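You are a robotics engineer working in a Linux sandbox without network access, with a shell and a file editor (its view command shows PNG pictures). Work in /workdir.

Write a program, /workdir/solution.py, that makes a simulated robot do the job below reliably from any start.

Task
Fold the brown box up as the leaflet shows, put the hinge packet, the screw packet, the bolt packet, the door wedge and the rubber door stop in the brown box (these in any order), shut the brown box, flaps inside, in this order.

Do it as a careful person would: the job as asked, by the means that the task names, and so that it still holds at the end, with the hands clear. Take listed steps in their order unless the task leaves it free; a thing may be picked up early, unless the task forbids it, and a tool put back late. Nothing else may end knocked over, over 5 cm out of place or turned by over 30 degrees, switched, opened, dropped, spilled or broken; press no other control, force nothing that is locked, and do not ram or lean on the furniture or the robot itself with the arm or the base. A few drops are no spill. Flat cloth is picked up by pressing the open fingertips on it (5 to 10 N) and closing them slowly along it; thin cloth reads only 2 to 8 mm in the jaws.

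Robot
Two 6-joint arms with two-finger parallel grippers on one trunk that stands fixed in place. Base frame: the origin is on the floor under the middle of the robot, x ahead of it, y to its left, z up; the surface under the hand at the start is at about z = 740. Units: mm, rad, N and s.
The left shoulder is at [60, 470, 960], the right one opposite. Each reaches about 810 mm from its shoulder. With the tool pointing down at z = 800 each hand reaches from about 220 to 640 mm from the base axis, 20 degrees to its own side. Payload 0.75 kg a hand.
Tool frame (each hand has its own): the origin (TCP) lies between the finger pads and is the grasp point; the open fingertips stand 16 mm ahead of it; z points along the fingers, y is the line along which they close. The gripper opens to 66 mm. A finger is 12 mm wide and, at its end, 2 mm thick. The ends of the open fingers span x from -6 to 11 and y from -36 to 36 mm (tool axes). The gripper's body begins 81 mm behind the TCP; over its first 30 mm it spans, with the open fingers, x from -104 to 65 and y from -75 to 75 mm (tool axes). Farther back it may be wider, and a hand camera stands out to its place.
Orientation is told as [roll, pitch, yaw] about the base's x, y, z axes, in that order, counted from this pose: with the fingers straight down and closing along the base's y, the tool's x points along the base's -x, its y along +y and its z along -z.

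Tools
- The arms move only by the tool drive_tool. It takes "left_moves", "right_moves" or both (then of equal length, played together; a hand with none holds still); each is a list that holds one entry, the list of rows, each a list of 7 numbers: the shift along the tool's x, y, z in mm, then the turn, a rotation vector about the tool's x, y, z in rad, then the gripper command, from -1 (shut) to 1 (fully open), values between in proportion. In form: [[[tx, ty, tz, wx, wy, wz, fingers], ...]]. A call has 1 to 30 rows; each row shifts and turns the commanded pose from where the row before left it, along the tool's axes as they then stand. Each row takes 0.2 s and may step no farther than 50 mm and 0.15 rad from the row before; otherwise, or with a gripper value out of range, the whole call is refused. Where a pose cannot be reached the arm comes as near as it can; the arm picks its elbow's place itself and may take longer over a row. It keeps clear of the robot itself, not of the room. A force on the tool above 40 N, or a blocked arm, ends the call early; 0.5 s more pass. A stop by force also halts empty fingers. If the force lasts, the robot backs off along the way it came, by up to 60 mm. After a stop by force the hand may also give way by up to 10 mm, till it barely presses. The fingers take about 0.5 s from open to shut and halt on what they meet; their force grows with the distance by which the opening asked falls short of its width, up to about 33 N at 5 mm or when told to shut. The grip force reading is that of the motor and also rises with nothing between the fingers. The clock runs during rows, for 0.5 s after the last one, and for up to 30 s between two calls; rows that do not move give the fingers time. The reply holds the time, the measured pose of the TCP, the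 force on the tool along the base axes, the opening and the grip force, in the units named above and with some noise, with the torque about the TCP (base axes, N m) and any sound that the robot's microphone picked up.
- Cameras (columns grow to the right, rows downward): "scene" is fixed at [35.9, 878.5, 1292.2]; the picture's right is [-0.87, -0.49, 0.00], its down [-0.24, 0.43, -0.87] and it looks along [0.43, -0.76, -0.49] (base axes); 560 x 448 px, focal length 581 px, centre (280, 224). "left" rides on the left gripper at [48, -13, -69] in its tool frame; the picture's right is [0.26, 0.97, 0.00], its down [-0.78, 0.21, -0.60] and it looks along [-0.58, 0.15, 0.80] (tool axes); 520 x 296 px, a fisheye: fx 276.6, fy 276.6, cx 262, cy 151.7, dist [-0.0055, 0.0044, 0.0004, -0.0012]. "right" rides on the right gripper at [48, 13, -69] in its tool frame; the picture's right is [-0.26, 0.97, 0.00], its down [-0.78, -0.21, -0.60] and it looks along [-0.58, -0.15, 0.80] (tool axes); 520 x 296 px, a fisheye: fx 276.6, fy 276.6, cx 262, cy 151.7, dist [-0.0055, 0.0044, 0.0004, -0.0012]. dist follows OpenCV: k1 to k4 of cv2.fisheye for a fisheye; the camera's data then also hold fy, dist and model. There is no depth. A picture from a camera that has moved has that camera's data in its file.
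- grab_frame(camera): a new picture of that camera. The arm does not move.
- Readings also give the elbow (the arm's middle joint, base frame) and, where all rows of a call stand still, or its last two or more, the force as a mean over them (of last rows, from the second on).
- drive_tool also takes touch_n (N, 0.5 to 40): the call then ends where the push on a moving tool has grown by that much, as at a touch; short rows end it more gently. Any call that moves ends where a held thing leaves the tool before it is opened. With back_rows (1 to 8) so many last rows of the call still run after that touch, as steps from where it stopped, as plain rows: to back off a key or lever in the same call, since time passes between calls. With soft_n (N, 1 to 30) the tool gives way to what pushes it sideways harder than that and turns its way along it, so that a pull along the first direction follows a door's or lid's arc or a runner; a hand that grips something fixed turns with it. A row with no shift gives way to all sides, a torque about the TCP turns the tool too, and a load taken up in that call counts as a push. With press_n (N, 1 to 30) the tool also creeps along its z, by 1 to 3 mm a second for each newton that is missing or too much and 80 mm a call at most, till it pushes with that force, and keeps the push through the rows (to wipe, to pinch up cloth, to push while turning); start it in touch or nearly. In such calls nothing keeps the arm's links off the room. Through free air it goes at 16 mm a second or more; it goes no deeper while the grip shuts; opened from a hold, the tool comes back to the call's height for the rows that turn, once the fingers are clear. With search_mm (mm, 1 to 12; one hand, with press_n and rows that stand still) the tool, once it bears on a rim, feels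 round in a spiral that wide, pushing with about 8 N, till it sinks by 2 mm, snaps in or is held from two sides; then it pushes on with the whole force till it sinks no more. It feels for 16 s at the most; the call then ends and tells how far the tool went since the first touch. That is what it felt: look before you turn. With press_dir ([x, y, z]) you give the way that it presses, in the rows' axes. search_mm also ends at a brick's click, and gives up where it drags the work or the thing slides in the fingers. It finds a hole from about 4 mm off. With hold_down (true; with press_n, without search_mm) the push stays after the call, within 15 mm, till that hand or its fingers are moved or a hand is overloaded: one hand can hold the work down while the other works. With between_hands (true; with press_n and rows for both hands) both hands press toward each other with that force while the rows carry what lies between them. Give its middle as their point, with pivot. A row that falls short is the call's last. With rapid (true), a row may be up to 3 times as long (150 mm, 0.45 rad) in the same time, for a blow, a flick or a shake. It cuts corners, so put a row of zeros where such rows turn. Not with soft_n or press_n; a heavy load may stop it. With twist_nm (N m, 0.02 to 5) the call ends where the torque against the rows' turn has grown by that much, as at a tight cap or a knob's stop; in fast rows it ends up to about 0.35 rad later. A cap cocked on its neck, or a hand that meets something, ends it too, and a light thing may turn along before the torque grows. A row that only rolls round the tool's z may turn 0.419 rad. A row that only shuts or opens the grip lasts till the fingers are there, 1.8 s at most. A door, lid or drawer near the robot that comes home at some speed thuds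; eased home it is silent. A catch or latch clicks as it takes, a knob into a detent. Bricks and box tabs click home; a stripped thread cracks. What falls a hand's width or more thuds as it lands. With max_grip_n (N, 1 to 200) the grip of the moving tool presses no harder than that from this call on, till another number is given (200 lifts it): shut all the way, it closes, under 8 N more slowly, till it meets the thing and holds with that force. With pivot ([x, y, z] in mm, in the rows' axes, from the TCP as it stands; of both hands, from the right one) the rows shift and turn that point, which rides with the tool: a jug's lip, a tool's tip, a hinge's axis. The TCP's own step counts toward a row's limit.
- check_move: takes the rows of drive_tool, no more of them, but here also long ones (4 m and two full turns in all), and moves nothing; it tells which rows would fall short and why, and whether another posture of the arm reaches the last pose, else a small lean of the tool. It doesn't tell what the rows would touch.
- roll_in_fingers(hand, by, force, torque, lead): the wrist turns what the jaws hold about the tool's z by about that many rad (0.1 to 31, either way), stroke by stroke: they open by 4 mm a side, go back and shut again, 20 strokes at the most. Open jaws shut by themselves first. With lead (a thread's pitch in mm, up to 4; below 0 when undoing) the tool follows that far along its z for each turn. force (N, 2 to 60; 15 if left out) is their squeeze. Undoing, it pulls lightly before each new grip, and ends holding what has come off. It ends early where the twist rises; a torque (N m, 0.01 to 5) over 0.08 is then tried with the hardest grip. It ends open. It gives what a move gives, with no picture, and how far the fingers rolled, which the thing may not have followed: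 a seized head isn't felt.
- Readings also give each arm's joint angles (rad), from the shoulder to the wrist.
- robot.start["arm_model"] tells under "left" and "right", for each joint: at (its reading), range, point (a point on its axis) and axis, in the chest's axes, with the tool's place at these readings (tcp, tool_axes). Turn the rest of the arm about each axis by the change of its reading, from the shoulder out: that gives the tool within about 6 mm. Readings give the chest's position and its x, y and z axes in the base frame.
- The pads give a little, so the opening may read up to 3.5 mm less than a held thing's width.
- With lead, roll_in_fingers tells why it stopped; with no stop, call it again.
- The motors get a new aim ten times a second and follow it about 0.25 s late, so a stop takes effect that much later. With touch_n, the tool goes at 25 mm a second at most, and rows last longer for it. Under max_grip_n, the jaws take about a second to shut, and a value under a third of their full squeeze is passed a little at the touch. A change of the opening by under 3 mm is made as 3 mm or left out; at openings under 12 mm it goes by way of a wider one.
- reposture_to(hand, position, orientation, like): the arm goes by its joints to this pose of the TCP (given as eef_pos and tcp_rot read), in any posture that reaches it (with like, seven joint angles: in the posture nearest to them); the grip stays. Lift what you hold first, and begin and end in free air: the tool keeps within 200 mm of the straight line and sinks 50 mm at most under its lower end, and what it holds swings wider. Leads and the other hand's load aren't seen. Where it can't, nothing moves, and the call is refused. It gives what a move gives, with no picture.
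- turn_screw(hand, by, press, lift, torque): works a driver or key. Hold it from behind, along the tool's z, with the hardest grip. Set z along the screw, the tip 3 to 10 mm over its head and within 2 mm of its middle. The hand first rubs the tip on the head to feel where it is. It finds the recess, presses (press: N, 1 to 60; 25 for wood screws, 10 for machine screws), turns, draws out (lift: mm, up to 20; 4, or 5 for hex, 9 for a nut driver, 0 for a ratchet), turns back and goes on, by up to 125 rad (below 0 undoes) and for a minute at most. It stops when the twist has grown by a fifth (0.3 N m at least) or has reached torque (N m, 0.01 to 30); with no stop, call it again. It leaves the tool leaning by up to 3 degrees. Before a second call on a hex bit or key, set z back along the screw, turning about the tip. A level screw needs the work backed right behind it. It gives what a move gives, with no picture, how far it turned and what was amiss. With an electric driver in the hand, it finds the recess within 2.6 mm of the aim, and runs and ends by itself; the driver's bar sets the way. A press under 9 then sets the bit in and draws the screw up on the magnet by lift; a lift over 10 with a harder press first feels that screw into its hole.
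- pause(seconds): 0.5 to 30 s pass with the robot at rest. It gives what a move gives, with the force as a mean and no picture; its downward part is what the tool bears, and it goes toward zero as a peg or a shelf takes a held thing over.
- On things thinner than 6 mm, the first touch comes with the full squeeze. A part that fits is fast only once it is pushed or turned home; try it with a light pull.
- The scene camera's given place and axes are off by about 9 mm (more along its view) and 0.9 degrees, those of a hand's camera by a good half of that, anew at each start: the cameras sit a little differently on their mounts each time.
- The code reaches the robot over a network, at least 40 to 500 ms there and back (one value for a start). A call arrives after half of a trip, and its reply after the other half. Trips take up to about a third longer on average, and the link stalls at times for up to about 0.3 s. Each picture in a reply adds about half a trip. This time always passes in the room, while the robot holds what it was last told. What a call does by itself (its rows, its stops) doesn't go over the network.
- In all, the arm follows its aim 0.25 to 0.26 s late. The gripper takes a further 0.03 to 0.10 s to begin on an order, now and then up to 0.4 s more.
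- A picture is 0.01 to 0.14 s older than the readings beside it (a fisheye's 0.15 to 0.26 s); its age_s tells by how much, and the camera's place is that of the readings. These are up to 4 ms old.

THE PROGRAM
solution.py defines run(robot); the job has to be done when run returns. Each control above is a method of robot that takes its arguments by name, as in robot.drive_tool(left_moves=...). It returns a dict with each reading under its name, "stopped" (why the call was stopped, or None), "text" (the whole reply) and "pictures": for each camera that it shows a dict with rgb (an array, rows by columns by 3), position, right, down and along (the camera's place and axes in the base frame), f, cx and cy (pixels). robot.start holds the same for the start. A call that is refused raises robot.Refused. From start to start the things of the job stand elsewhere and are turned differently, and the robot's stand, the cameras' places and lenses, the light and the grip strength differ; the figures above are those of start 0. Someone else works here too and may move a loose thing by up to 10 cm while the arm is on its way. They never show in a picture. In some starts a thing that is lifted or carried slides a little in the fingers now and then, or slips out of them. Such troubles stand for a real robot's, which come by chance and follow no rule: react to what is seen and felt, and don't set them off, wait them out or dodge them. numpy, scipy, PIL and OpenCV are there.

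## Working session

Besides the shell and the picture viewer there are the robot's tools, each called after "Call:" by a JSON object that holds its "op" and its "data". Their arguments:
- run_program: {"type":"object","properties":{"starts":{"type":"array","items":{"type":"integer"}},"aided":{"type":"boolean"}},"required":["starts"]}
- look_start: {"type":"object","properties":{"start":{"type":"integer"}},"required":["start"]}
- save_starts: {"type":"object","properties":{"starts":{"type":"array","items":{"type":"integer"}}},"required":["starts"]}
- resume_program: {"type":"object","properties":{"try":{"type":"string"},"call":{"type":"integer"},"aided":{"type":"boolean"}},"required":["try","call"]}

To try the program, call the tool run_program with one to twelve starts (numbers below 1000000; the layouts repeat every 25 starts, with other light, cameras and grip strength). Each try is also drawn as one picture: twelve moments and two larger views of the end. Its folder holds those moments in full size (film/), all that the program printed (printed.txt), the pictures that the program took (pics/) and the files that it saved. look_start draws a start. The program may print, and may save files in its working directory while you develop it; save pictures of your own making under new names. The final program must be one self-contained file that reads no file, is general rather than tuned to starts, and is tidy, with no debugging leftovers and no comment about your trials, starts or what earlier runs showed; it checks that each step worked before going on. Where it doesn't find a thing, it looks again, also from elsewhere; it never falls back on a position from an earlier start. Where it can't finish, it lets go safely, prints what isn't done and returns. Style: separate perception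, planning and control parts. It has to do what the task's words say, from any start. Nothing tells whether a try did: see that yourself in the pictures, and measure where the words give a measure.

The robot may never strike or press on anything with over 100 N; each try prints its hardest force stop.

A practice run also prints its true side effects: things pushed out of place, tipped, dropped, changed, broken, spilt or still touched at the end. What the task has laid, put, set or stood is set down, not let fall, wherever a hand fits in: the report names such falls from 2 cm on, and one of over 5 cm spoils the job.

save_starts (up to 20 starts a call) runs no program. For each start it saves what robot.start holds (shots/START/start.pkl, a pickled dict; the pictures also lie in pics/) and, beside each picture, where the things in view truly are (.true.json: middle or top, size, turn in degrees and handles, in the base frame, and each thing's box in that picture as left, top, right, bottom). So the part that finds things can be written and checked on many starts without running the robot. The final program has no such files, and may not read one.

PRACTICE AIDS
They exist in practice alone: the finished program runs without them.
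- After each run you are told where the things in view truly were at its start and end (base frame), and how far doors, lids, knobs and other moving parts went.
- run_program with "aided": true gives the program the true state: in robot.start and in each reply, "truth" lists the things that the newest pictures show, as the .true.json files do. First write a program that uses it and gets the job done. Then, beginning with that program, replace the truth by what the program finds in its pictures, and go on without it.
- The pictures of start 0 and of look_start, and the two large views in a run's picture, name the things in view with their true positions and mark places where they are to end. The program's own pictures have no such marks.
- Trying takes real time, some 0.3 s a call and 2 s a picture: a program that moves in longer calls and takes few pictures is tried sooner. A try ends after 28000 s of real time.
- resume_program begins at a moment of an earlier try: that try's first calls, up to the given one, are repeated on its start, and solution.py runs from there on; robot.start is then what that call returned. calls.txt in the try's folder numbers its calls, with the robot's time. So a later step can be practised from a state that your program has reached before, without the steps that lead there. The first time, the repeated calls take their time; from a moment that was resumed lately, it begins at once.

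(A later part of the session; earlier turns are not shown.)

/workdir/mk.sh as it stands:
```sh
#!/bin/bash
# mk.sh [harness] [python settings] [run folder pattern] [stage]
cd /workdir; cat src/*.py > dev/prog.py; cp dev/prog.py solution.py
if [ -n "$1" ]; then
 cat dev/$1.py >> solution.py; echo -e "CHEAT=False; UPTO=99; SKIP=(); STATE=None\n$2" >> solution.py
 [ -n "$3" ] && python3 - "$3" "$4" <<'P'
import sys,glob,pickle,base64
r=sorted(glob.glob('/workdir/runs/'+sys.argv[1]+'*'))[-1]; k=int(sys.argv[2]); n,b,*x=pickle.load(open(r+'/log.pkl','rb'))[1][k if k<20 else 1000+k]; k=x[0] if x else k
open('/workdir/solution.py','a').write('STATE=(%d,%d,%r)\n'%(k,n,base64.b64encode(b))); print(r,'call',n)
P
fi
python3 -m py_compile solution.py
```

```bash
cd /workdir; cat src/d_vision*; cat dev/b9.py
```

```text
# ======================================================================================
# Perception
# ======================================================================================

def stated_camera(picture):
    u, _, v = np.linalg.svd(np.column_stack([picture[axis] for axis in ('right', 'down', 'along')]))
    return Pose(vec(*picture['position']), u @ v)


def sample(image, pixels):
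    return map_coordinates(image, [pixels[..., 1], pixels[..., 0]], order=1, mode='nearest')


def ramp(value, low, high):
    return np.clip((value - low) / (high - low), 0, 1)


class View:
    """One picture of a hand camera and where it was taken from."""

    def __init__(self, picture, arm, opening=OPEN):
        self.arm, self.lens, self.opening = arm, picture, opening
        self.joints = arm.inverse(stated_camera(picture).then(arm.mount.inverse()))
        self.camera = arm.true_camera(self.joints)
        self.clear = self._beside_fingers(picture['rgb'].shape[:2], opening)
        rgb = picture['rgb'].astype(np.float32)
        red, blue = rgb[..., 0], rgb[..., 2]
        red += ramp(red, 244, 252) * np.maximum(0, np.minimum(1.4 * blue - red, 1.2 * (red - blue)))     # overexposed card
        self.rgb = cv2.GaussianBlur(rgb, (0, 0), 0.7)
        self.grey = self.rgb.mean(2)
        warmth = self.rgb[..., 0] - self.rgb[..., 2]
        level = np.median(self.grey[warmth >= np.percentile(warmth, 92)])
        self.brightness = self.grey / level
        self.warmth = warmth / level
        self.chroma = warmth / (self.grey + 0.35 * level)
        self.light = np.log(self.brightness + 0.05)

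    def tool_pixels(self, points):
        return self.project(self.arm.mount.nudged(self.arm.errors[10:]).inward(points))

    def _beside_fingers(self, shape, opening):
        """1 where the picture is not hidden by the hand's own fingers, else 0."""
        back = np.linspace(0, 78, 7)[:, None]
        outline = np.vstack([(vec(8.2, 0, 16) + back * vec(0.255, 0.3, -1))[::-1],
                             vec(-2, 0, 16) + back * vec(-0.18, 0, -1), vec(0, 30, -75)]) + Y * opening / 2
        hidden = np.zeros(shape, np.uint8)
        for sign in (1, -1):
            cv2.fillPoly(hidden, [np.int32(self.tool_pixels(outline * [1, sign, 1]))], 1)
        return np.pad(1.0 - cv2.dilate(hidden, np.ones((13, 13)))[4:-4, 4:-4], 4)

    def project(self, points):
        """Pixels of points given in the camera's frame."""
        radius = np.hypot(points[..., 0], points[..., 1]) + 1e-9
        angle = np.arctan2(radius, points[..., 2])
        bent = angle * np.polyval([*self.lens['dist'][::-1], 1], angle ** 2)
        return points[..., :2] * (self.lens['f'] * bent / radius)[..., None] + (self.lens['cx'], self.lens['cy'])

    def pixels(self, points):
        return self.project(self.camera.inward(points))

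    def on_plane(self, pixels, height):
        """Where the rays of these pixels meet a level plane."""
        flat = (np.asarray(pixels, float) - (self.lens['cx'], self.lens['cy'])) / self.lens['f']
        bent = np.linalg.norm(flat, axis=-1, keepdims=True) + 1e-9
        angle = bent / np.polyval([*self.lens['dist'][::-1], 1], bent ** 2)
        rays = np.concatenate([flat / bent * np.sin(angle), np.cos(angle)], -1) @ self.camera.axes.T
        return self.camera.origin + rays * (height - self.camera.origin[2]) / np.minimum(rays[..., 2:], -1e-3)


class Edges:
    """The edges of the box that a view should show: outlines, edges between two faces, and creases."""

    OUTLINE, BETWEEN, CREASE = range(3)

    def __init__(self, view, box, panels=NAMES, in_picture=True):
        self.view, shape = view, Shape(box.angles)
        eye = box.pose.inward(view.camera.origin)
        chosen = np.flatnonzero(np.isin(EDGE_PANEL, [NAMES.index(name) for name in panels]))
        if in_picture:
            chosen = chosen[sample(view.clear, view.pixels(box.pose.outward(shape.edge_points(chosen)))) > 0.5]
        points, own = shape.edge_points(chosen), EDGE_PANEL[chosen]
        depth = np.linalg.norm(points - eye, axis=1)
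        across = np.cross(shape.edge_tangents(chosen), points - eye)
        across *= (depth / view.lens['f'] / (np.linalg.norm(across, axis=1) + 1e-9))[:, None]
        far_a, near_a, near_b, far_b = (shape.trace(eye, points + across * px) for px in (-3, -0.4, 0.4, 3))
        seen = (np.minimum(near_a[1], near_b[1]) > depth - 3) & ((near_a[0] == own) | (near_b[0] == own))
        card = np.array([hit[0] >= 0 for hit in (far_a, near_a, near_b, far_b)])
        outline = (card[0] == card[1]) & (card[2] == card[3]) & (card[1] != card[2])

        def unlike(a, b):
            with np.errstate(invalid='ignore'):
                return (np.sum(a[2] * b[2], 1) < 0.9) | ((a[0] != b[0]) & (np.abs(a[1] - b[1]) > 8))

        between = card.all(0) & unlike(near_a, near_b) & unlike(far_a, far_b)
        crease = card.all(0) & EDGE_CREASE[chosen] & ~unlike(far_a, far_b) & (far_a[2][:, 2] > 0.95) \
            & (EDGE_POINT[chosen, 2] > 0)
        keep = seen & (outline | between | crease)
        self.chosen = chosen[keep]
        self.kind = np.select([outline, between], [self.OUTLINE, self.BETWEEN], self.CREASE)[keep]
        self.points = points[keep]
        self.across = (across * np.where(card[1], 1, -1)[:, None])[keep]        # one pixel long, off the card
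        self.scale = view.lens['f'] / depth[keep]                               # pixels per mm

    def in_picture(self, box):
        """Pixels of the edge points and the unit normals there."""
        points = Shape(box.angles).edge_points(self.chosen)
        at, beside, ahead = (self.view.pixels(box.pose.outward(points + shift)) for shift in
                             (0, self.across, Shape(box.angles).edge_tangents(self.chosen)))
        normals = (ahead - at)[:, ::-1] * (1, -1)
        normals *= (np.sign(np.sum(normals * (beside - at), 1)) / (np.linalg.norm(normals, axis=1) + 1e-9))[:, None]
        return at, normals

    def strength(self, at, normals, offsets):
        """How much each place along each normal looks like its kind of edge; 1 is a clear edge."""
        view, result = self.view, np.zeros((len(at), len(offsets)))
        for kind in np.unique(self.kind):
            mine = self.kind == kind

            def read(image, shift):
                return sample(image, at[mine, None] + normals[mine, None] * (offsets + shift)[..., None])

            if kind == self.OUTLINE:
                by_colour = (read(view.warmth, -1) - read(view.warmth, 1)) / 0.12 \
                    * ramp(read(view.chroma, -2) - read(view.chroma, 2), 0.04, 0.12)
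                by_glare = (read(view.light, -1) - read(view.light, 1)) / 0.3 \
                    * ramp(read(view.rgb[..., 1], -2), 205, 225) * ramp(read(view.chroma, -2), 0.08, 0.12)
                value = np.maximum(by_colour, by_glare) * ramp(read(view.brightness, 3), 0.2, 0.3)
            elif kind == self.BETWEEN:
                value = np.abs(read(view.light, -1) - read(view.light, 1)) / 0.12 \
                    * ramp(np.minimum(read(view.chroma, -2.5), read(view.chroma, 2.5)), 0.12, 0.2)
            else:
                mm = self.scale[mine, None]
                value = (np.minimum(read(view.light, -4 * mm), read(view.light, 4 * mm))
                         - (read(view.light, -mm) + read(view.light, mm)) / 2) / 0.04
            result[mine] = value * (read(view.clear, 0) > 0.5)
        return result

    def match(self, box, window):
        """The best edge near each point: its pixel, the normal and a weight."""
        at, normals = self.in_picture(box)
        offsets = np.linspace(-window, window, 2 * int(min(window * 4, 24)) + 1)
        strength = self.strength(at, normals, offsets)
        best = (np.maximum(strength, 0) * (1 - 0.3 * (offsets / window) ** 2)).argmax(1)
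        weight = ramp(strength[np.arange(len(at)), best], 0.3, 0.9) * (np.abs(offsets[best]) < window)
        weight *= vec(1, 0.5, 0.4 * (window < 5))[self.kind]
        return at + normals * offsets[best, None], normals, weight

    def unhidden(self, box):
        """Which points have nothing dark, such as the other hand, before or behind them."""
        at, normals = self.in_picture(box)
        return np.minimum(*(sample(self.view.brightness, at + normals * px) for px in (-3, 3))) > 0.27

    def support(self, box, window=1.5):
        """For each point, how clearly the picture has an edge there (0 to 1)."""
        at, normals = self.in_picture(box)
        return ramp(self.strength(at, normals, np.linspace(-window, window, 5)).max(1), 0.3, 0.9)


Fit = namedtuple('Fit', 'box covariance support count')


def refine(view, box, hinges=(), spread=(20, 20, 2, 0.005, 0.005, 0.1), windows=(8, 5, 3, 2), panels=NAMES):
    """Fit the box's pose and some hinge angles to the edges near the given guess.

    `spread` is how far the pose may be off (shifts and turns in the box's own axes), `hinges` how far their angles.
    """
    hinges = dict(hinges)
    spread = np.r_[spread, list(hinges.values())]
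    x = np.zeros(len(spread))

    def moved(x):
        return Box(box.pose.nudged(x[:6]), {**box.angles, **{h: box.angles.get(h, 0) + d for h, d in zip(hinges, x[6:])}})

    information = np.diag(spread ** -2.0)
    for window in windows:
        edges = Edges(view, moved(x), panels)
        if len(edges.chosen) < 12:
            return Fit(box, np.diag(spread ** 2), 0.0, 0)
        found, normals, weight = edges.match(moved(x), window)

        def misses(x):
            trial = moved(x)
            return np.sum((view.pixels(trial.pose.outward(Shape(trial.angles).edge_points(edges.chosen))) - found) * normals, 1)

        miss = misses(x)
        steps = np.r_[[0.05] * 3, [2e-4] * 3, [0.05] * len(hinges)]
        slope = np.column_stack([(misses(x + step) - miss) / step.sum() for step in np.diag(steps)])
        change = np.zeros(len(x))
        for tolerance in np.geomspace(window, max(0.5, window / 6), 6):
            trust = weight / (1 + ((miss + slope @ change) / tolerance) ** 2) / max(1.0, window / 3) ** 2
            information = slope.T @ (slope * trust[:, None]) + np.diag(spread ** -2.0)
            change = -np.linalg.solve(information, slope.T @ (trust * miss) + x / spread ** 2)
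        x += change
    support = edges.support(moved(x))[(edges.kind == Edges.OUTLINE) & edges.unhidden(moved(x))]
    return Fit(moved(x), np.linalg.inv(information), support.sum() / max(1, len(support)), support.sum())


def search(view, box, shift, yaws, step, panels=NAMES, best=1):
    """Guesses from sliding and turning the box over the table till its outline lies on the card's."""
    edges = Edges(view, box, panels, in_picture=shift < 30)
    outline = np.flatnonzero(edges.kind == Edges.OUTLINE)
    outline = outline[::max(1, len(outline) // 110)]
    margin = (edges.across * edges.scale[:, None])[outline] * step * 0.7
    probes = np.stack([edges.points[outline] - margin, edges.points[outline] + margin])
    grid = np.arange(-(shift // step), shift // step + 1) * step
    shifts = np.array([(x, y, 0) for x in grid for y in grid])
    guesses = []
    for yaw in yaws:
        axes = turn(UP, yaw) @ box.pose.axes
        pixels = view.pixels((probes @ axes.T + box.pose.origin)[None] + shifts[:, None, None])
        column, row = np.moveaxis(np.clip(pixels.round().astype(int), 0, np.array(view.grey.shape[::-1]) - 1), -1, 0)
        chroma, clear = view.chroma[row, column], view.clear[row, column].min(1)
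        scores = np.sum((ramp(chroma[:, 0] - chroma[:, 1], 0.03, 0.12) - 0.35) * clear, 1)
        guesses.append((scores.max(), Box(Pose(box.pose.origin + shifts[scores.argmax()], axes), box.angles)))
    return [guess for _, guess in sorted(guesses, key=lambda pair: -pair[0])[:best]]


def find_flat_blank(view):
    """The flat blank anywhere before the robot, seen from an arm that is not calibrated yet."""
    middle = vec(0, 70, 0)
    fits = []
    for heading in range(0, 360, 20):
        axes = turn(UP, heading)
        start = Box(Pose(vec(410, 0, TABLE) - axes @ middle, axes), {})
        for guess in search(view, start, 220, (-7, 0, 7), 14):
            fits.append(refine(view, guess, spread=(30, 30, 15, 0.06, 0.06, 0.2), windows=(24, 16, 10)))
    fits = sorted(fits, key=lambda fit: -fit.count)[:4]
    fits = [refine(view, fit.box, spread=(30, 30, 15, 0.06, 0.06, 0.2), windows=(10, 6, 4, 2)) for fit in fits]
    return max(fits, key=lambda fit: fit.count * fit.support)


def likeliest(view, box, options):
    """The box with those hinge angles, out of some options, for which the picture shows most of the panels' edges."""
    def score(angles):
        trial = Box(box.pose, {**box.angles, **angles})
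        edges = Edges(view, trial, family(angles))
        if not len(edges.chosen):
            return 0
        worth = vec(1, 0.6, 0)[edges.kind] * edges.unhidden(trial)
        surprise = max(min(40, abs(angle - box.angles.get(hinge, 0))) for hinge, angle in angles.items())
        return np.sum((edges.support(trial) - 0.45) * worth) - (surprise / 25) ** 2

    return Box(box.pose, {**box.angles, **max(options, key=score)})


def between(hinge, low, high):
    return [{hinge: angle} for angle in np.arange(low, high + 1, 2.5)]


def locate_box(view, box, doubts, shift):
    """The box near where it is expected. Each of the `doubts` is a list of options for some hinge angles."""
    unsure = {hinge for options in doubts for hinge in options[0]}
    box = Box(Pose.on_table(*box.pose.origin[:2], box.pose.yaw), box.angles)
    steady = [name for name in NAMES if name not in family(unsure)]
    step = 2 + shift / 12
    yaws = np.arange(-(shift // step // 2), shift // step // 2 + 1) * step * 0.6
    fits = [refine(view, guess, windows=(2 * step + 2, 6, 4, 2), panels=steady)
            for guess in search(view, box, shift, yaws, step, steady, best=2)]
    box = max(fits, key=lambda fit: fit.count * fit.support).box
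    for options in doubts:
        box = likeliest(view, box, options)
    hinges = {name: 5.0 if name in unsure else 1.5 for name in NAMES if name in unsure or box.angles.get(name)}
    return refine(view, box, hinges, windows=(4, 3, 2))


LOOSE = (30, 30, 15, 0.06, 0.06, 0.2)


def track_flat_blank(view, pose, shift):
    """The flat blank near where it is expected, with all six degrees of freedom left to the picture."""
    guesses = search(view, Box(pose, {}), shift, np.linspace(-shift / 6, shift / 6, 5), shift / 7, best=2)
    fits = [refine(view, guess, spread=LOOSE, windows=(shift / 3 + 4, 10, 6, 4, 2, 2)) for guess in guesses]
    return max(fits, key=lambda fit: fit.count * fit.support)


class Calibration:
    """Finds the arms' misreadings from many views of the blank while it lies still."""

    SPREAD = np.r_[[0.035] * 6, 0.003, 0.005, 0.015, 0.015, [4.0] * 3, [0.008] * 3]
    PLAY = np.diag(np.r_[[0.7] * 3, [0.002] * 3] ** 2)

    def __init__(self, arms):
        self.arms, self.sightings, self.fingertips, self.blank = arms, [], [], None

    def add(self, view, fit):
        seen = view.camera.inverse().then(fit.box.pose)
        whitening = np.linalg.inv(np.linalg.cholesky(fit.covariance * 4 + self.PLAY))
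        self.sightings.append((view, seen, whitening))
        self.blank = self.blank or Pose.on_table(*fit.box.pose.origin[:2], fit.box.pose.yaw)
        self.solve()

    def add_fingertips(self, arm):
        """The fingertips' corners, as they stand out dark against what the views have had behind them."""
        views = [view for view, _, _ in self.sightings if view.arm is arm]
        background = np.percentile([view.brightness for view in views], 80, axis=0)
        for y, way in ((-34.0, (1, -1)), (32.6, (-0.3, -1))):
            corner = vec(8.2, y * arm.side, 16)
            left, top = views[0].tool_pixels(corner).astype(int) - 24
            window = background[top:top + 49, left:left + 49]
            dark = np.argwhere(window < np.percentile(window, [2, 75]).mean())[:, ::-1]
            found = dark[np.argmax(dark @ (way[0] * arm.side, way[1]))]
            if found.min() > 0 and found.max() < 48:
                self.fingertips.append((views[0], corner, found + (left, top)))
        self.solve()

    def misses(self):
        rows = []
        for view, seen, whitening in self.sightings:
            off = view.arm.true_camera(view.joints).then(seen).inverse().then(self.blank)
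            rows.append(whitening @ np.r_[off.origin, cv2.Rodrigues(off.axes)[0].ravel()])
        return np.array(rows)

    def solve(self):
        def residuals(x):
            self.blank = Pose.on_table(*x[:3])
            for arm, errors in zip(self.arms, x[3:].reshape(-1, 16)):
                arm.errors = errors * self.SPREAD
            tips = [(view.tool_pixels(corner) - pixel) / 1.2 for view, corner, pixel in self.fingertips]
            return np.concatenate([self.misses().ravel(), x[3:], *tips])

        start = np.concatenate([self.blank.origin[:2], [self.blank.yaw], *(arm.errors / self.SPREAD for arm in self.arms)])
        residuals(least_squares(residuals, start, loss='soft_l1', f_scale=2, max_nfev=8).x)


def likeness(view, name):
    """A picture that is high where the colour is that of a fitting, and the levels at which to cut it."""
    red, green, blue = np.moveaxis(np.log(view.rgb + 12), -1, 0)
    yellow = np.minimum(red, green) - blue - 2 * np.maximum(red - green, 0)
    return {'hinge packet': (blue - red, (0.05, 0.2, 0.35)),
            'bolt packet': (green - np.maximum(red, blue), (0.06, 0.11, 0.17)),
            'screw packet': (yellow, (0.2, 0.35, 0.5)),
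            'door wedge': ((red - blue) * (yellow < 0.3), np.arange(0.34, 0.95, 0.06)),
            'rubber door stop': (-view.light * (view.chroma < 0.2), np.arange(0.5, 1.5, 0.15))}[name]


def fit_outline(view, outline, corners, floor):
    """The pose on a level floor in which a convex thing has this outline, and the misfit in pixels."""
    ways = np.array([(cos(a), sin(a)) for a in range(0, 360, 10)])
    wanted = (outline @ ways.T).max(0)
    origin = view.on_plane((outline.min(0) + outline.max(0)) / 2, floor + corners[:, 2].max() / 2)
    origin[2], yaw = floor, 0.0
    for span, step in ((180, 10), (180, 6), (5, 0.5)):
        yaws = yaw + np.arange(-span, span, step)
        turned = np.array([corners @ turn(UP, each).T for each in yaws])
        reach, along_x, along_y = ((view.pixels(turned + origin + shift) @ ways.T).max(1) for shift in (0, X, Y))
        slope = np.stack([along_x - reach, along_y - reach, np.ones_like(reach)], -1)
        steps = np.linalg.solve(slope.mT @ slope + np.diag([1e-6, 1e-6, 12]), slope.mT @ (wanted - reach)[..., None])
        misfit = np.sqrt(np.mean((wanted - reach - (slope @ steps)[..., 0]) ** 2, 1))
        best = misfit.argmin()
        origin, yaw = origin + np.r_[np.clip(steps[best, :2, 0], -40, 40), 0], yaws[best]
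    return Pose(origin, turn(UP, yaw)), misfit[best]


def find_fitting(view, name, floor=TABLE):
    """The named fitting if the view shows all of it, else None."""
    image, levels = likeness(view, name)
    full_area = np.prod(np.ptp(STANCES[name][0].corners, axis=0)[:2])
    found = []
    for level in levels:
        mask = cv2.morphologyEx((image > level).astype(np.uint8), cv2.MORPH_CLOSE, np.ones((3, 3)))
        for contour in cv2.findContours(mask, cv2.RETR_LIST, cv2.CHAIN_APPROX_NONE)[0]:
            if len(contour) < 40 or cv2.contourArea(contour, True) > 0:
                continue
            hull = cv2.convexHull(contour)
            outline, area = hull[:, 0].astype(float), cv2.contourArea(hull)
            spot = view.on_plane(outline.mean(0), floor + 10)
            scale = view.lens['f'] / np.linalg.norm(spot - view.camera.origin)
            if scale < 0.5 or not 0.3 < area / scale ** 2 / full_area < 2.2 or sample(view.clear, outline).min() < 0.5 \
                    or cv2.contourArea(contour) < 0.8 * area * (name not in PACKETS) or not on_the_table(spot):
                continue
            if name == 'door wedge' and is_printed(view, outline):
                continue
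            for rarity, stance in enumerate(STANCES[name]):
                pose, misfit = fit_outline(view, outline, stance.corners, floor)
                found.append((misfit / (0.7 + 0.6 * scale) * (1.6 if rarity else 1), Fitting(name, stance, pose)))
    misfit, fitting = min(found, key=lambda pair: pair[0], default=(np.inf, None))
    DEBUG.append(misfit)
    return fitting if misfit < 1.2 else None


def is_printed(view, outline):
    """Whether a brown shape has white paper around it, like the drawings on the leaflet."""
    middle = outline.mean(0)
    around = sample(view.rgb[..., 2], middle + 2 * (outline - middle))
    return np.percentile(around, 65) > 0.95 * np.percentile(sample(view.rgb[..., 0], middle + 0.5 * (outline - middle)), 80)


def on_the_table(point):
    return 150 < point[0] < 800 and abs(point[1]) < 750
DEBUG=[]
from dbg import *
import json
arms={h:Arm(h) for h in ('left','right')}
mt=pickle.load(open('/workdir/runs/051_start12/log.pkl','rb'))[3]
for h in arms: arms[h].mount=Pose(*mt[h])
def t(f,*a):
    try: r=f(*a)
    except OutOfReach: return 'NO'
    s=r[0] if isinstance(r,tuple) else r; p=joint_path(a[0],s); z=s.goals[0].axes[:,2]
    return '%.0f°q6[%.0f,%.0f]n%d'%(np.degrees(np.arccos(-z[2])),*np.degrees([p[:,5].min(),p[:,5].max()]),len(p))
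if __name__=='__main__':
  for near in (1,-1):
    F,B=(arms['left'],arms['right'])[::near]; S=lambda p,dx=0,dy=0:Pose.on_table(p[0]+dx,(p[1]+dy)*near,90+90*near)
    A={'right side':87,'left side':87}
    for dx,dy in ((0,0),(10,0),(-10,0)) if near>0 else ((0,0),):
        t0=time.time(); P1,P2,P3=S(AT_FRONT,dx,dy),S(AT_BACK,dx,dy),S(FOR_SHUTTING,dx,dy); print('near',near,dx)
        for s in (near,-near):
            print(' side',[t(plan_pinch,F,P1,flap_of(sided('side',s),-60),a,160) for a in (0,22,39)],t(plan_overbend,F,P1,flap_of(sided('side',s),-30),72),'ears',t(plan_ear,F,Box(P1,A),s,-1,168),t(plan_ear,B,Box(S(FOR_BACK_EARS,dx,dy),A),s,1,168))
            print(' wing',[t(plan_pinch,B,P2,flap_of(sided('lid wing',s),30),a,175) for a in (0,15,37,72)])
        print(' hold',t(plan_hold,B,P1,150,Y*.4),t(plan_hold,F,P2,-35,-Y*.4),t(plan_hold,B,P1,35,Y*.6),'top',t(plan_pinch,F,P1,flap_of('wall top',0),0,130),'roll',t(plan_roll,F,P1,24),t(plan_seat_tabs,F,P1),'flap',t(plan_pinch,B,P2,flap_of('lid flap',0),36,128))
        A2={**A,'right lid wing':95,'left lid wing':95,'lid flap':68,'back wall':0}
        print(' drag',t(plan_drag,F,Box(P1,A),P2),t(plan_drag,B,Box(P1,A),P2),'lid',t(plan_steady,F,Box(P3,A2),near),t(plan_break_back_wall,B,Box(P3,A2),near),t(plan_raise_lid,B,Box(P3,{**A2,'back wall':28}),181),t(plan_tuck,F,Box(P3,{**A2,'back wall':89,'lid':67})),round(time.time()-t0,1))
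```

```bash
cd /workdir; ./mk.sh h3 "CHEAT=True; SPY={7:LID,9:LID}"; cd dev; sed -i 's/t(plan_roll,F,P1,24)/t(plan_roll,F,P1,0,24),t(plan_roll,F,P1,51,114)/' b9.py; python3 b9.py
```

```text
near 1 0
 side ['2°q6[-28,-27]n16', '0°q6[-31,-31]n16', '0°q6[-32,-32]n18'] 0°q6[-38,-32]n46 ears 0°q6[-20,142]n54 0°q6[-17,147]n54
 wing ['2°q6[-43,-42]n16', '0°q6[-47,-46]n16', '0°q6[-47,-47]n17', '0°q6[-50,-49]n17']
 side ['5°q6[-55,-55]n16', '0°q6[-52,-52]n16', '0°q6[-52,-52]n18'] 0°q6[-49,-44]n46 ears 0°q6[-56,118]n54 0°q6[-52,121]n54
 wing ['2°q6[-66,-66]n16', '0°q6[-65,-65]n16', '0°q6[-64,-64]n17', '0°q6[-63,-63]n17']
 hold 22°q6[107,116]n15 22°q6[122,128]n15 31°q6[110,120]n15 top 2°q6[34,35]n16 roll 38°q6[-47,46]n103 0°q6[43,47]n72 0°q6[-45,-45]n22 flap 0°q6[25,25]n17
 drag 1°q6[-27,-23]n26 1°q6[-26,-22]n26 lid 45°q6[46,68]n17 24°q6[-92,-23]n44 45°q6[-47,34]n44 35°q6[89,93]n17 2.6
near 1 10
 side ['2°q6[-29,-29]n16', '0°q6[-32,-32]n16', '0°q6[-33,-33]n18'] 0°q6[-39,-33]n46 ears 0°q6[-21,141]n54 0°q6[-18,146]n54
 wing ['2°q6[-45,-43]n16', '0°q6[-48,-48]n16', '0°q6[-49,-48]n17', '0°q6[-51,-50]n17']
 side ['8°q6[-58,-57]n16', '4°q6[-55,-54]n16', '0°q6[-53,-52]n18'] 4°q6[-51,-47]n46 ears 0°q6[-57,117]n54 3°q6[-54,122]n54
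 wing ['2°q6[-66,-66]n16', '0°q6[-65,-65]n16', '0°q6[-65,-65]n17', '0°q6[-64,-64]n17']
 hold 22°q6[107,116]n15 22°q6[122,127]n15 31°q6[111,119]n15 top 2°q6[34,34]n16 roll 38°q6[-45,45]n103 0°q6[42,46]n72 0°q6[-46,-46]n22 flap 0°q6[24,25]n17
 drag 1°q6[-29,-24]n26 1°q6[-27,-23]n26 lid 45°q6[48,69]n17 24°q6[-91,-24]n44 45°q6[-45,34]n44 35°q6[89,94]n17 2.4
near 1 -10
 side ['NO', 'NO', '0°q6[-31,-31]n18'] 0°q6[-37,-30]n46 ears 0°q6[-19,143]n54 0°q6[-16,148]n54
 wing ['2°q6[-42,-40]n16', '0°q6[-45,-45]n16', '0°q6[-46,-46]n17', '0°q6[-48,-48]n17']
 side ['2°q6[-53,-53]n16', '0°q6[-52,-52]n16', '0°q6[-51,-51]n18'] 0°q6[-48,-44]n46 ears 0°q6[-56,119]n54 0°q6[-52,122]n54
 wing ['2°q6[-65,-65]n16', '0°q6[-64,-64]n16', '0°q6[-64,-64]n17', '0°q6[-63,-63]n17']
 hold 22°q6[107,116]n15 22°q6[122,128]n15 31°q6[110,120]n15 top 2°q6[35,36]n16 roll 38°q6[-49,46]n103 0°q6[44,47]n72 0°q6[-44,-44]n22 flap 0°q6[26,26]n17
 drag 1°q6[-26,-22]n26 1°q6[-25,-21]n26 lid 45°q6[44,67]n17 24°q6[-92,-22]n44 45°q6[-48,34]n44 35°q6[89,93]n17 4.2
near -1 0
 side ['2°q6[-28,-27]n16', '0°q6[-31,-31]n16', '0°q6[-32,-32]n18'] 0°q6[-38,-32]n46 ears 0°q6[-20,142]n54 0°q6[-17,147]n54
 wing ['2°q6[-43,-42]n16', '0°q6[-47,-46]n16', '0°q6[-47,-47]n17', '0°q6[-50,-49]n17']
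 side ['5°q6[-55,-55]n16', '0°q6[-52,-52]n16', '0°q6[-52,-52]n18'] 0°q6[-49,-44]n46 ears 0°q6[-56,118]n54 0°q6[-52,121]n54
 wing ['2°q6[-66,-66]n16', '0°q6[-65,-65]n16', '0°q6[-64,-64]n17', '0°q6[-63,-63]n17']
 hold 22°q6[107,116]n15 22°q6[122,128]n15 31°q6[110,120]n15 top 2°q6[34,35]n16 roll 38°q6[-47,46]n103 0°q6[43,47]n72 0°q6[-45,-45]n22 flap 0°q6[25,25]n17
 drag 1°q6[-27,-23]n26 1°q6[-26,-22]n26 lid 45°q6[46,68]n17 24°q6[-92,-23]n44 45°q6[-47,34]n44 35°q6[89,93]n17 3.3
```

Call:
{"op": "run_program", "data": {"starts": [13,2,4,9,7,17], "aided": true}}

```text
start 13: the program ran to its end; ended at 1096 s after 457 calls; force stops 0; side effects: none; picture: runs/057_start13/film.png
truly, at the start (base frame, mm): brown box middle [402.0, 59.0, 741.0], turned -169.0 degrees; hinge packet middle [383.0, 365.0, 749.0], turned 11.0 degrees; brown box inside top [402.0, 57.0, 743.0], turned -169.0 degrees; screw packet middle [486.0, 335.0, 750.0], turned 81.0 degrees; bolt packet middle [290.0, 331.0, 749.0], turned 65.0 degrees; door wedge middle [427.0, -327.0, 750.0], turned 44.0 degrees; rubber door stop middle [310.0, -445.0, 750.0], turned 70.0 degrees; brown box inner wall middle [372.0, 216.0, 741.0], turned to -0.0 degrees (shut 90.0, open 0.0); brown box wall top middle [377.0, 189.0, 741.0], turned to -0.0 degrees (shut 90.0, open 0.0); brown box front wall middle [382.0, 163.0, 741.0], turned to -0.0 degrees (shut 90.0, open 0.0); brown box left front ear middle [510.0, 188.0, 741.0], turned to -0.0 degrees (shut 90.0, open 0.0); brown box right front ear middle [253.0, 140.0, 741.0], turned to -0.0 degrees (shut 90.0, open 0.0); brown box right back ear middle [293.0, -69.0, 741.0], turned to 0.0 degrees (shut 90.0, open 0.0); brown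 box left side middle [530.0, 83.0, 741.0], turned to 0.0 degrees (shut 90.0, open 0.0); brown box right side middle [273.0, 34.0, 741.0], turned to 0.0 degrees (shut 90.0, open 0.0); brown box right lid wing middle [322.0, -170.0, 741.0], turned to 0.0 degrees (shut 90.0, open 0.0)
truly, at the end (base frame, mm): brown box middle [397.0, -33.0, 742.0], turned 178.0 degrees; hinge packet middle [383.0, 365.0, 749.0], turned 11.0 degrees; brown box inside top [397.0, -35.0, 743.0], turned 178.0 degrees; screw packet middle [486.0, 335.0, 750.0], turned 81.0 degrees; bolt packet middle [290.0, 331.0, 749.0], turned 65.0 degrees; door wedge middle [427.0, -427.0, 750.0], turned -2.0 degrees; rubber door stop middle [310.0, -445.0, 750.0], turned 70.0 degrees; brown box left lid wing middle [509.0, -247.0, 742.0], turned to 0.2 degrees (shut 90.0, open 0.0); brown box lid flap middle [385.0, -335.0, 742.0], turned to 0.3 degrees (shut 90.0, open 0.0); brown box lid middle [389.0, -239.0, 741.0], turned to 0.0 degrees (shut 90.0, open 0.0); brown box left back ear middle [474.0, -117.0, 766.0], turned to 85.4 degrees (shut 90.0, open 0.0); brown box back wall middle [393.0, -139.0, 742.0], turned to -0.0 degrees (shut 90.0, open 0.0); brown box right lid wing middle [289.0, -239.0, 760.0], turned to 98.3 degrees (shut 90.0, open 0.0); box leaflet middle [744.0, -111.0, 873.0], turned -100.0 degrees; brown box left side middle [504.0, -38.0, 766.0], turned to 89.0 degrees (shut 90.0, open 0.0); brown box right back ear middle [314.0, -110.0, 766.0], turned to 85.4 degrees (shut 90.0, open 0.0)
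truly, parts that move: brown box inner wall turns from 90 (shut) to 0 (open) degrees: -0 at the start, -1.4 to 101.8 on the way, 92.4 at the end; brown box wall top turns from 90 (shut) to 0 (open) degrees: -0 at the start, -0 to 97 on the way, 86.7 at the end; brown box front wall turns from 90 (shut) to 0 (open) degrees: -0 at the start, -0.2 to 89.6 on the way, 89.4 at the end; brown box left front ear turns from 90 (shut) to 0 (open) degrees: -0 at the start, -25.6 to 160 on the way, 89.6 at the end; brown box right front ear turns from 90 (shut) to 0 (open) degrees: -0 at the start, -31 to 164.2 on the way, 89.6 at the end; brown box right back ear turns from 90 (shut) to 0 (open) degrees: 0 at the start, -31.2 to 161.4 on the way, 85.4 at the end; brown box left side turns from 90 (shut) to 0 (open) degrees: 0 at the start, 0 to 148.3 on the way, 89 at the end; brown box right side turns from 90 (shut) to 0 (open) degrees: 0 at the start, 0 to 150.2 on the way, 89.3 at the end

start 2: the program ran to its end; ended at 473 s after 238 calls; force stops 0; side effects: none; picture: runs/057_start2/film.png
truly, at the start (base frame, mm): brown box middle [426.0, -146.0, 741.0], turned 33.0 degrees; hinge packet middle [515.0, 300.0, 749.0], turned -39.0 degrees; brown box inside top [425.0, -145.0, 743.0], turned 33.0 degrees; screw packet middle [663.0, 267.0, 750.0], turned 45.0 degrees; bolt packet middle [329.0, 359.0, 749.0], turned 79.0 degrees; door wedge middle [449.0, -466.0, 750.0], turned 81.0 degrees; rubber door stop middle [376.0, -403.0, 750.0], turned -92.0 degrees; brown box left side middle [316.0, -217.0, 741.0], turned to 0.0 degrees (shut 90.0, open 0.0); brown box left front ear middle [374.0, -307.0, 741.0], turned to -0.0 degrees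 (shut 90.0, open 0.0); brown box front wall middle [483.0, -235.0, 741.0], turned to -0.0 degrees (shut 90.0, open 0.0); brown box left back ear middle [259.0, -129.0, 741.0], turned to 0.0 degrees (shut 90.0, open 0.0); brown box back wall middle [368.0, -58.0, 741.0], turned to -0.0 degrees (shut 90.0, open 0.0); brown box wall top middle [498.0, -258.0, 741.0], turned to -0.0 degrees (shut 90.0, open 0.0); brown box inner wall middle [512.0, -281.0, 741.0], turned to -0.0 degrees (shut 90.0, open 0.0); brown box lid flap middle [262.0, 108.0, 741.0], turned to 0.0 degrees (shut 90.0, open 0.0); brown box lid middle [314.0, 27.0, 741.0], turned to -0.0 degrees (shut 90.0, open 0.0)
truly, at the end (base frame, mm): brown box middle [398.0, -61.0, 741.0], turned -1.0 degrees; hinge packet middle [543.0, 420.0, 749.0], turned -90.0 degrees; brown box inside top [398.0, -59.0, 743.0], turned -1.0 degrees; screw packet middle [663.0, 267.0, 750.0], turned 45.0 degrees; bolt packet middle [319.0, 442.0, 749.0], turned 90.0 degrees; door wedge middle [449.0, -466.0, 750.0], turned 81.0 degrees; rubber door stop middle [376.0, -403.0, 750.0], turned -92.0 degrees; brown box right front ear middle [526.0, -171.0, 742.0], turned to 0.3 degrees (shut 90.0, open 0.0); brown box wall top middle [395.0, -194.0, 742.0], turned to -0.0 degrees (shut 90.0, open 0.0); brown box front wall middle [395.0, -167.0, 742.0], turned to 0.2 degrees (shut 90.0, open 0.0); brown box inner wall middle [394.0, -221.0, 742.0], turned to -0.0 degrees (shut 90.0, open 0.0); brown box right side middle [528.0, -64.0, 742.0], turned to 0.0 degrees (shut 90.0, open 0.0); box leaflet middle [770.0, -123.0, 873.0], turned -92.0 degrees; brown box left front ear middle [280.0, -165.0, 764.0], turned to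 -0.1 degrees (shut 90.0, open 0.0); brown box right back ear middle [531.0, 41.0, 742.0], turned to 0.3 degrees (shut 90.0, open 0.0); brown box lid flap middle [405.0, 241.0, 741.0], turned to -0.0 degrees (shut 90.0, open 0.0)
truly, parts that move: brown box left side turns from 90 (shut) to 0 (open) degrees: 0 at the start, 0 to 133.8 on the way, 69.2 at the end; brown box left front ear turns from 90 (shut) to 0 (open) degrees: -0 at the start, -0.1 to -0 on the way, -0.1 at the end; brown box front wall turns from 90 (shut) to 0 (open) degrees: -0 at the start, -0 to 0.4 on the way, 0.2 at the end; brown box left back ear turns from 90 (shut) to 0 (open) degrees: 0 at the start, 0 to 0 on the way, -0 at the end; brown box back wall turns from 90 (shut) to 0 (open) degrees: -0 at the start, -0 to 0.1 on the way, 0 at the end; brown box wall top turns from 90 (shut) to 0 (open) degrees: -0 at the start, -0 to -0 on the way, -0 at the end; brown box inner wall turns from 90 (shut) to 0 (open) degrees: -0 at the start, -0 to -0 on the way, -0 at the end; brown box lid flap turns from 90 (shut) to 0 (open) degrees: 0 at the start, 0 to 0 on the way, -0 at the end

start 4: the program ran to its end; ended at 995 s after 369 calls; force stops 4, the hardest at 48 N; side effects: none; picture: runs/057_start4/film.png
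truly, at the start (base frame, mm): brown box middle [459.0, 131.0, 741.0], turned -177.0 degrees; hinge packet middle [354.0, 348.0, 749.0], turned 21.0 degrees; brown box inside top [460.0, 129.0, 743.0], turned -177.0 degrees; screw packet middle [558.0, 423.0, 750.0], turned 46.0 degrees; bolt packet middle [632.0, 296.0, 749.0], turned 2.0 degrees; door wedge middle [474.0, -320.0, 750.0], turned 117.0 degrees; rubber door stop middle [345.0, -352.0, 750.0], turned 109.0 degrees; brown box inner wall middle [452.0, 290.0, 741.0], turned to -0.0 degrees (shut 90.0, open 0.0); brown box wall top middle [453.0, 264.0, 741.0], turned to -0.0 degrees (shut 90.0, open 0.0); brown box right lid wing middle [350.0, -85.0, 741.0], turned to 0.0 degrees (shut 90.0, open 0.0); brown box front wall middle [454.0, 236.0, 741.0], turned to -0.0 degrees (shut 90.0, open 0.0); brown box right back ear middle [334.0, 19.0, 741.0], turned to 0.0 degrees (shut 90.0, open 0.0); brown box right front ear middle [324.0, 231.0, 741.0], turned to -0.0 degrees (shut 90.0, open 0.0); brown box lid middle [470.0, -75.0, 741.0], turned to 0.0 degrees (shut 90.0, open 0.0); brown box back wall middle [465.0, 25.0, 741.0], turned to -0.0 degrees (shut 90.0, open 0.0); brown box right side middle [329.0, 124.0, 741.0], turned to 0.0 degrees (shut 90.0, open 0.0)
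truly, at the end (base frame, mm): brown box middle [408.0, 68.0, 741.0], turned 179.0 degrees; hinge packet middle [354.0, 404.0, 749.0], turned 91.0 degrees; brown box inside top [408.0, 66.0, 743.0], turned 179.0 degrees; screw packet middle [558.0, 423.0, 750.0], turned 46.0 degrees; bolt packet middle [455.0, 428.0, 749.0], turned 91.0 degrees; door wedge middle [480.0, -416.0, 750.0], turned -180.0 degrees; rubber door stop middle [344.0, -415.0, 750.0], turned 19.0 degrees; brown box inner wall middle [410.0, 169.0, 807.0], turned to 3.6 degrees (shut 90.0, open 0.0); brown box wall top middle [410.0, 179.0, 782.0], turned to 59.0 degrees (shut 90.0, open 0.0); brown box front wall middle [409.0, 165.0, 760.0], turned to 50.4 degrees (shut 90.0, open 0.0); brown box right front ear middle [331.0, 150.0, 766.0], turned to 86.0 degrees (shut 90.0, open 0.0); brown box left front ear middle [488.0, 148.0, 767.0], turned to 84.9 degrees (shut 90.0, open 0.0); brown box right side middle [301.0, 70.0, 766.0], turned to 88.1 degrees (shut 90.0, open 0.0); brown box left side middle [516.0, 66.0, 766.0], turned to 86.7 degrees (shut 90.0, open 0.0); brown box right back ear middle [326.0, -10.0, 766.0], turned to 86.7 degrees (shut 90.0, open 0.0); brown box left back ear middle [488.0, -13.0, 767.0], turned to 85.6 degrees (shut 90.0, open 0.0)
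truly, parts that move: brown box inner wall turns from 90 (shut) to 0 (open) degrees: -0 at the start, -0 to 15.1 on the way, 3.6 at the end; brown box wall top turns from 90 (shut) to 0 (open) degrees: -0 at the start, -0.1 to 103.1 on the way, 59 at the end; brown box right lid wing turns from 90 (shut) to 0 (open) degrees: 0 at the start, 0 to 0.2 on the way, 0.2 at the end; brown box front wall turns from 90 (shut) to 0 (open) degrees: -0 at the start, -0.1 to 90.7 on the way, 50.4 at the end; brown box right back ear turns from 90 (shut) to 0 (open) degrees: 0 at the start, -34.5 to 162.6 on the way, 86.7 at the end; brown box right front ear turns from 90 (shut) to 0 (open) degrees: -0 at the start, -34.2 to 159.6 on the way, 86 at the end; brown box lid turns from 90 (shut) to 0 (open) degrees: 0 at the start, -0.1 to 1 on the way, -0 at the end; brown box back wall turns from 90 (shut) to 0 (open) degrees: -0 at the start, -1.2 to 0.2 on the way, 0 at the end

start 9: the program ran to its end; ended at 1274 s after 522 calls; force stops 1, the hardest at 40 N; side effects: none; picture: runs/057_start9/film.png
truly, at the start (base frame, mm): brown box middle [426.0, 80.0, 741.0], turned -172.0 degrees; hinge packet middle [318.0, 479.0, 749.0], turned 157.0 degrees; brown box inside top [427.0, 79.0, 743.0], turned -172.0 degrees; screw packet middle [510.0, 386.0, 750.0], turned -40.0 degrees; bolt packet middle [412.0, 380.0, 749.0], turned -124.0 degrees; door wedge middle [380.0, -433.0, 750.0], turned 75.0 degrees; rubber door stop middle [478.0, -282.0, 750.0], turned -101.0 degrees; brown box wall top middle [408.0, 212.0, 741.0], turned to -0.0 degrees (shut 90.0, open 0.0); brown box inner wall middle [404.0, 239.0, 741.0], turned to -0.0 degrees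 (shut 90.0, open 0.0); brown box right back ear middle [312.0, -42.0, 741.0], turned to 0.0 degrees (shut 90.0, open 0.0); brown box front wall middle [412.0, 185.0, 741.0], turned to -0.0 degrees (shut 90.0, open 0.0); brown box right front ear middle [282.0, 168.0, 741.0], turned to -0.0 degrees (shut 90.0, open 0.0); brown box back wall middle [441.0, -24.0, 741.0], turned to -0.0 degrees (shut 90.0, open 0.0); brown box right side middle [297.0, 62.0, 741.0], turned to 0.0 degrees (shut 90.0, open 0.0); brown box right lid wing middle [336.0, -144.0, 741.0], turned to 0.0 degrees (shut 90.0, open 0.0); brown box lid middle [455.0, -124.0, 741.0], turned to 0.0 degrees (shut 90.0, open 0.0)
truly, at the end (base frame, mm): brown box middle [390.0, 7.0, 741.0], turned -179.0 degrees; hinge packet middle [330.0, 28.0, 752.0], turned 92.0 degrees; brown box inside top [390.0, 5.0, 743.0], turned -179.0 degrees; screw packet middle [510.0, 386.0, 750.0], turned -40.0 degrees; bolt packet middle [412.0, 380.0, 749.0], turned -124.0 degrees; door wedge middle [380.0, -433.0, 750.0], turned 75.0 degrees; rubber door stop middle [531.0, -403.0, 750.0], turned -9.0 degrees; brown box inner wall middle [388.0, 99.0, 795.0], turned to 63.1 degrees (shut 90.0, open 0.0); brown box wall top middle [388.0, 120.0, 781.0], turned to 41.3 degrees (shut 90.0, open 0.0); brown box right front ear middle [310.0, 86.0, 767.0], turned to 85.9 degrees (shut 90.0, open 0.0); brown box front wall middle [388.0, 104.0, 760.0], turned to 49.1 degrees (shut 90.0, open 0.0); brown box right side middle [282.0, 5.0, 766.0], turned to 86.8 degrees (shut 90.0, open 0.0); brown box left front ear middle [467.0, 90.0, 768.0], turned to 83.7 degrees (shut 90.0, open 0.0); brown box lid flap middle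 [395.0, -213.0, 897.0], turned to 69.3 degrees (shut 90.0, open 0.0); brown box right back ear middle [311.0, -75.0, 767.0], turned to 85.8 degrees (shut 90.0, open 0.0); brown box left side middle [498.0, 9.0, 766.0], turned to 85.9 degrees (shut 90.0, open 0.0)
truly, parts that move: brown box wall top turns from 90 (shut) to 0 (open) degrees: -0 at the start, -0 to 97.1 on the way, 41.3 at the end; brown box inner wall turns from 90 (shut) to 0 (open) degrees: -0 at the start, -1.5 to 108.7 on the way, 63.1 at the end; brown box right back ear turns from 90 (shut) to 0 (open) degrees: 0 at the start, -31.1 to 161.7 on the way, 85.8 at the end; brown box front wall turns from 90 (shut) to 0 (open) degrees: -0 at the start, -0.1 to 90.2 on the way, 49.1 at the end; brown box right front ear turns from 90 (shut) to 0 (open) degrees: -0 at the start, -30.9 to 161.7 on the way, 85.9 at the end; brown box back wall turns from 90 (shut) to 0 (open) degrees: -0 at the start, -1.9 to 39.8 on the way, 39 at the end; brown box right side turns from 90 (shut) to 0 (open) degrees: 0 at the start, 0 to 150.2 on the way, 86.8 at the end; brown box right lid wing turns from 90 (shut) to 0 (open) degrees: 0 at the start, 0 to 172 on the way, 96.5 at the end

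start 7: the program ran to its end; ended at 927 s after 345 calls; force stops 0; side effects: none; picture: runs/057_start7/film.png
truly, at the start (base frame, mm): brown box middle [365.0, 61.0, 741.0], turned 172.0 degrees; hinge packet middle [319.0, 301.0, 749.0], turned 156.0 degrees; brown box inside top [364.0, 60.0, 743.0], turned 172.0 degrees; screw packet middle [467.0, 426.0, 750.0], turned -70.0 degrees; bolt packet middle [558.0, 371.0, 749.0], turned 24.0 degrees; door wedge middle [357.0, -349.0, 750.0], turned -62.0 degrees; rubber door stop middle [243.0, -314.0, 750.0], turned 87.0 degrees; brown box lid middle [337.0, -143.0, 741.0], turned to 0.0 degrees (shut 90.0, open 0.0); brown box inner wall middle [386.0, 220.0, 741.0], turned to -0.0 degrees (shut 90.0, open 0.0); brown box back wall middle [350.0, -43.0, 741.0], turned to -0.0 degrees (shut 90.0, open 0.0); brown box wall top middle [382.0, 193.0, 741.0], turned to -0.0 degrees (shut 90.0, open 0.0); brown box front wall middle [379.0, 166.0, 741.0], turned to -0.0 degrees (shut 90.0, open 0.0); brown box left front ear middle [508.0, 150.0, 741.0], turned to -0.0 degrees (shut 90.0, open 0.0); brown box right lid wing middle [217.0, -130.0, 741.0], turned to 0.0 degrees (shut 90.0, open 0.0); brown box left lid wing middle [456.0, -162.0, 741.0], turned to 0.0 degrees (shut 90.0, open 0.0); brown box lid flap middle [324.0, -238.0, 741.0], turned to 0.0 degrees (shut 90.0, open 0.0)
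truly, at the end (base frame, mm): brown box middle [387.0, 88.0, 741.0], turned -178.0 degrees; hinge packet middle [302.0, 362.0, 749.0], turned 91.0 degrees; brown box inside top [387.0, 87.0, 743.0], turned -178.0 degrees; screw packet middle [467.0, 426.0, 750.0], turned -70.0 degrees; bolt packet middle [558.0, 371.0, 749.0], turned 24.0 degrees; door wedge middle [426.0, -419.0, 750.0], turned 0.0 degrees; rubber door stop middle [309.0, -419.0, 750.0], turned 84.0 degrees; brown box inner wall middle [384.0, 178.0, 796.0], turned to 62.2 degrees (shut 90.0, open 0.0); brown box wall top middle [383.0, 200.0, 783.0], turned to 40.5 degrees (shut 90.0, open 0.0); brown box front wall middle [384.0, 185.0, 760.0], turned to 51.5 degrees (shut 90.0, open 0.0); brown box right front ear middle [306.0, 166.0, 767.0], turned to 85.7 degrees (shut 90.0, open 0.0); brown box right side middle [279.0, 85.0, 766.0], turned to 87.2 degrees (shut 90.0, open 0.0); brown box left side middle [495.0, 92.0, 766.0], turned to 85.6 degrees (shut 90.0, open 0.0); brown box right back ear middle [309.0, 6.0, 767.0], turned to 85.9 degrees (shut 90.0, open 0.0); brown box left back ear middle [471.0, 10.0, 767.0], turned to 83.7 degrees (shut 90.0, open 0.0); brown box back wall middle [390.0, -17.0, 741.0], turned to -0.0 degrees (shut 90.0, open 0.0)
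truly, parts that move: brown box lid turns from 90 (shut) to 0 (open) degrees: 0 at the start, -0.1 to 1.9 on the way, -0 at the end; brown box inner wall turns from 90 (shut) to 0 (open) degrees: -0 at the start, -1.3 to 108.6 on the way, 62.2 at the end; brown box back wall turns from 90 (shut) to 0 (open) degrees: -0 at the start, -2.3 to 4.7 on the way, -0 at the end; brown box wall top turns from 90 (shut) to 0 (open) degrees: -0 at the start, -0.1 to 97.8 on the way, 40.5 at the end; brown box front wall turns from 90 (shut) to 0 (open) degrees: -0 at the start, -0.2 to 90.4 on the way, 51.5 at the end; brown box left front ear turns from 90 (shut) to 0 (open) degrees: -0 at the start, -26.3 to 159.6 on the way, 85 at the end; brown box right lid wing turns from 90 (shut) to 0 (open) degrees: 0 at the start, 0 to 0.3 on the way, 0.3 at the end; brown box left lid wing turns from 90 (shut) to 0 (open) degrees: 0 at the start, 0 to 0.2 on the way, 0.2 at the end

start 17: the program ran to its end; ended at 877 s after 353 calls; force stops 0; side effects: none; picture: runs/057_start17/film.png
truly, at the start (base frame, mm): brown box middle [358.0, 66.0, 741.0], turned -170.0 degrees; hinge packet middle [226.0, 352.0, 749.0], turned 25.0 degrees; brown box inside top [358.0, 64.0, 743.0], turned -170.0 degrees; screw packet middle [567.0, 426.0, 750.0], turned 42.0 degrees; bolt packet middle [467.0, 357.0, 749.0], turned -53.0 degrees; door wedge middle [282.0, -412.0, 750.0], turned 168.0 degrees; rubber door stop middle [642.0, -150.0, 750.0], turned 124.0 degrees; brown box inner wall middle [330.0, 223.0, 741.0], turned to -0.0 degrees (shut 90.0, open 0.0); brown box wall top middle [335.0, 197.0, 741.0], turned to -0.0 degrees (shut 90.0, open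 0.0); brown box right back ear middle [248.0, -61.0, 741.0], turned to 0.0 degrees (shut 90.0, open 0.0); brown box front wall middle [340.0, 170.0, 741.0], turned to -0.0 degrees (shut 90.0, open 0.0); brown box right lid wing middle [275.0, -161.0, 741.0], turned to 0.0 degrees (shut 90.0, open 0.0); brown box back wall middle [376.0, -39.0, 741.0], turned to -0.0 degrees (shut 90.0, open 0.0); brown box left front ear middle [468.0, 194.0, 741.0], turned to -0.0 degrees (shut 90.0, open 0.0); brown box right side middle [229.0, 43.0, 741.0], turned to 0.0 degrees (shut 90.0, open 0.0); brown box lid middle [393.0, -138.0, 741.0], turned to 0.0 degrees (shut 90.0, open 0.0)
truly, at the end (base frame, mm): brown box middle [383.0, 90.0, 741.0], turned -178.0 degrees; hinge packet middle [226.0, 352.0, 749.0], turned 25.0 degrees; brown box inside top [383.0, 88.0, 743.0], turned -178.0 degrees; screw packet middle [567.0, 426.0, 750.0], turned 42.0 degrees; bolt packet middle [467.0, 357.0, 749.0], turned -53.0 degrees; door wedge middle [282.0, -412.0, 750.0], turned 168.0 degrees; rubber door stop middle [642.0, -150.0, 750.0], turned 124.0 degrees; brown box inner wall middle [379.0, 181.0, 797.0], turned to 61.9 degrees (shut 90.0, open 0.0); brown box wall top middle [378.0, 202.0, 782.0], turned to 38.8 degrees (shut 90.0, open 0.0); brown box front wall middle [379.0, 187.0, 760.0], turned to 50.8 degrees (shut 90.0, open 0.0); brown box right front ear middle [301.0, 167.0, 767.0], turned to 85.9 degrees (shut 90.0, open 0.0); brown box right side middle [275.0, 86.0, 766.0], turned to 86.4 degrees (shut 90.0, open 0.0); brown box left side middle [492.0, 95.0, 766.0], turned to 85.0 degrees (shut 90.0, open 0.0); brown box right back ear middle [305.0, 6.0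, 767.0], turned to 85.3 degrees (shut 90.0, open 0.0); brown box left back ear middle [468.0, 12.0, 768.0], turned to 82.7 degrees (shut 90.0, open 0.0); brown box back wall middle [387.0, -16.0, 741.0], turned to 0.0 degrees (shut 90.0, open 0.0)
truly, parts that move: brown box inner wall turns from 90 (shut) to 0 (open) degrees: -0 at the start, -0 to 108.2 on the way, 61.9 at the end; brown box wall top turns from 90 (shut) to 0 (open) degrees: -0 at the start, -0 to 97.7 on the way, 38.8 at the end; brown box right back ear turns from 90 (shut) to 0 (open) degrees: 0 at the start, -31.3 to 163.1 on the way, 85.3 at the end; brown box front wall turns from 90 (shut) to 0 (open) degrees: -0 at the start, -0.2 to 90.5 on the way, 50.8 at the end; brown box right lid wing turns from 90 (shut) to 0 (open) degrees: 0 at the start, 0 to 0.2 on the way, 0.2 at the end; brown box back wall turns from 90 (shut) to 0 (open) degrees: -0 at the start, -2.8 to 3.4 on the way, 0 at the end; brown box left front ear turns from 90 (shut) to 0 (open) degrees: -0 at the start, -26.9 to 158.3 on the way, 83.8 at the end; brown box right side turns from 90 (shut) to 0 (open) degrees: 0 at the start, 0 to 150.3 on the way, 86.4 at the end
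```

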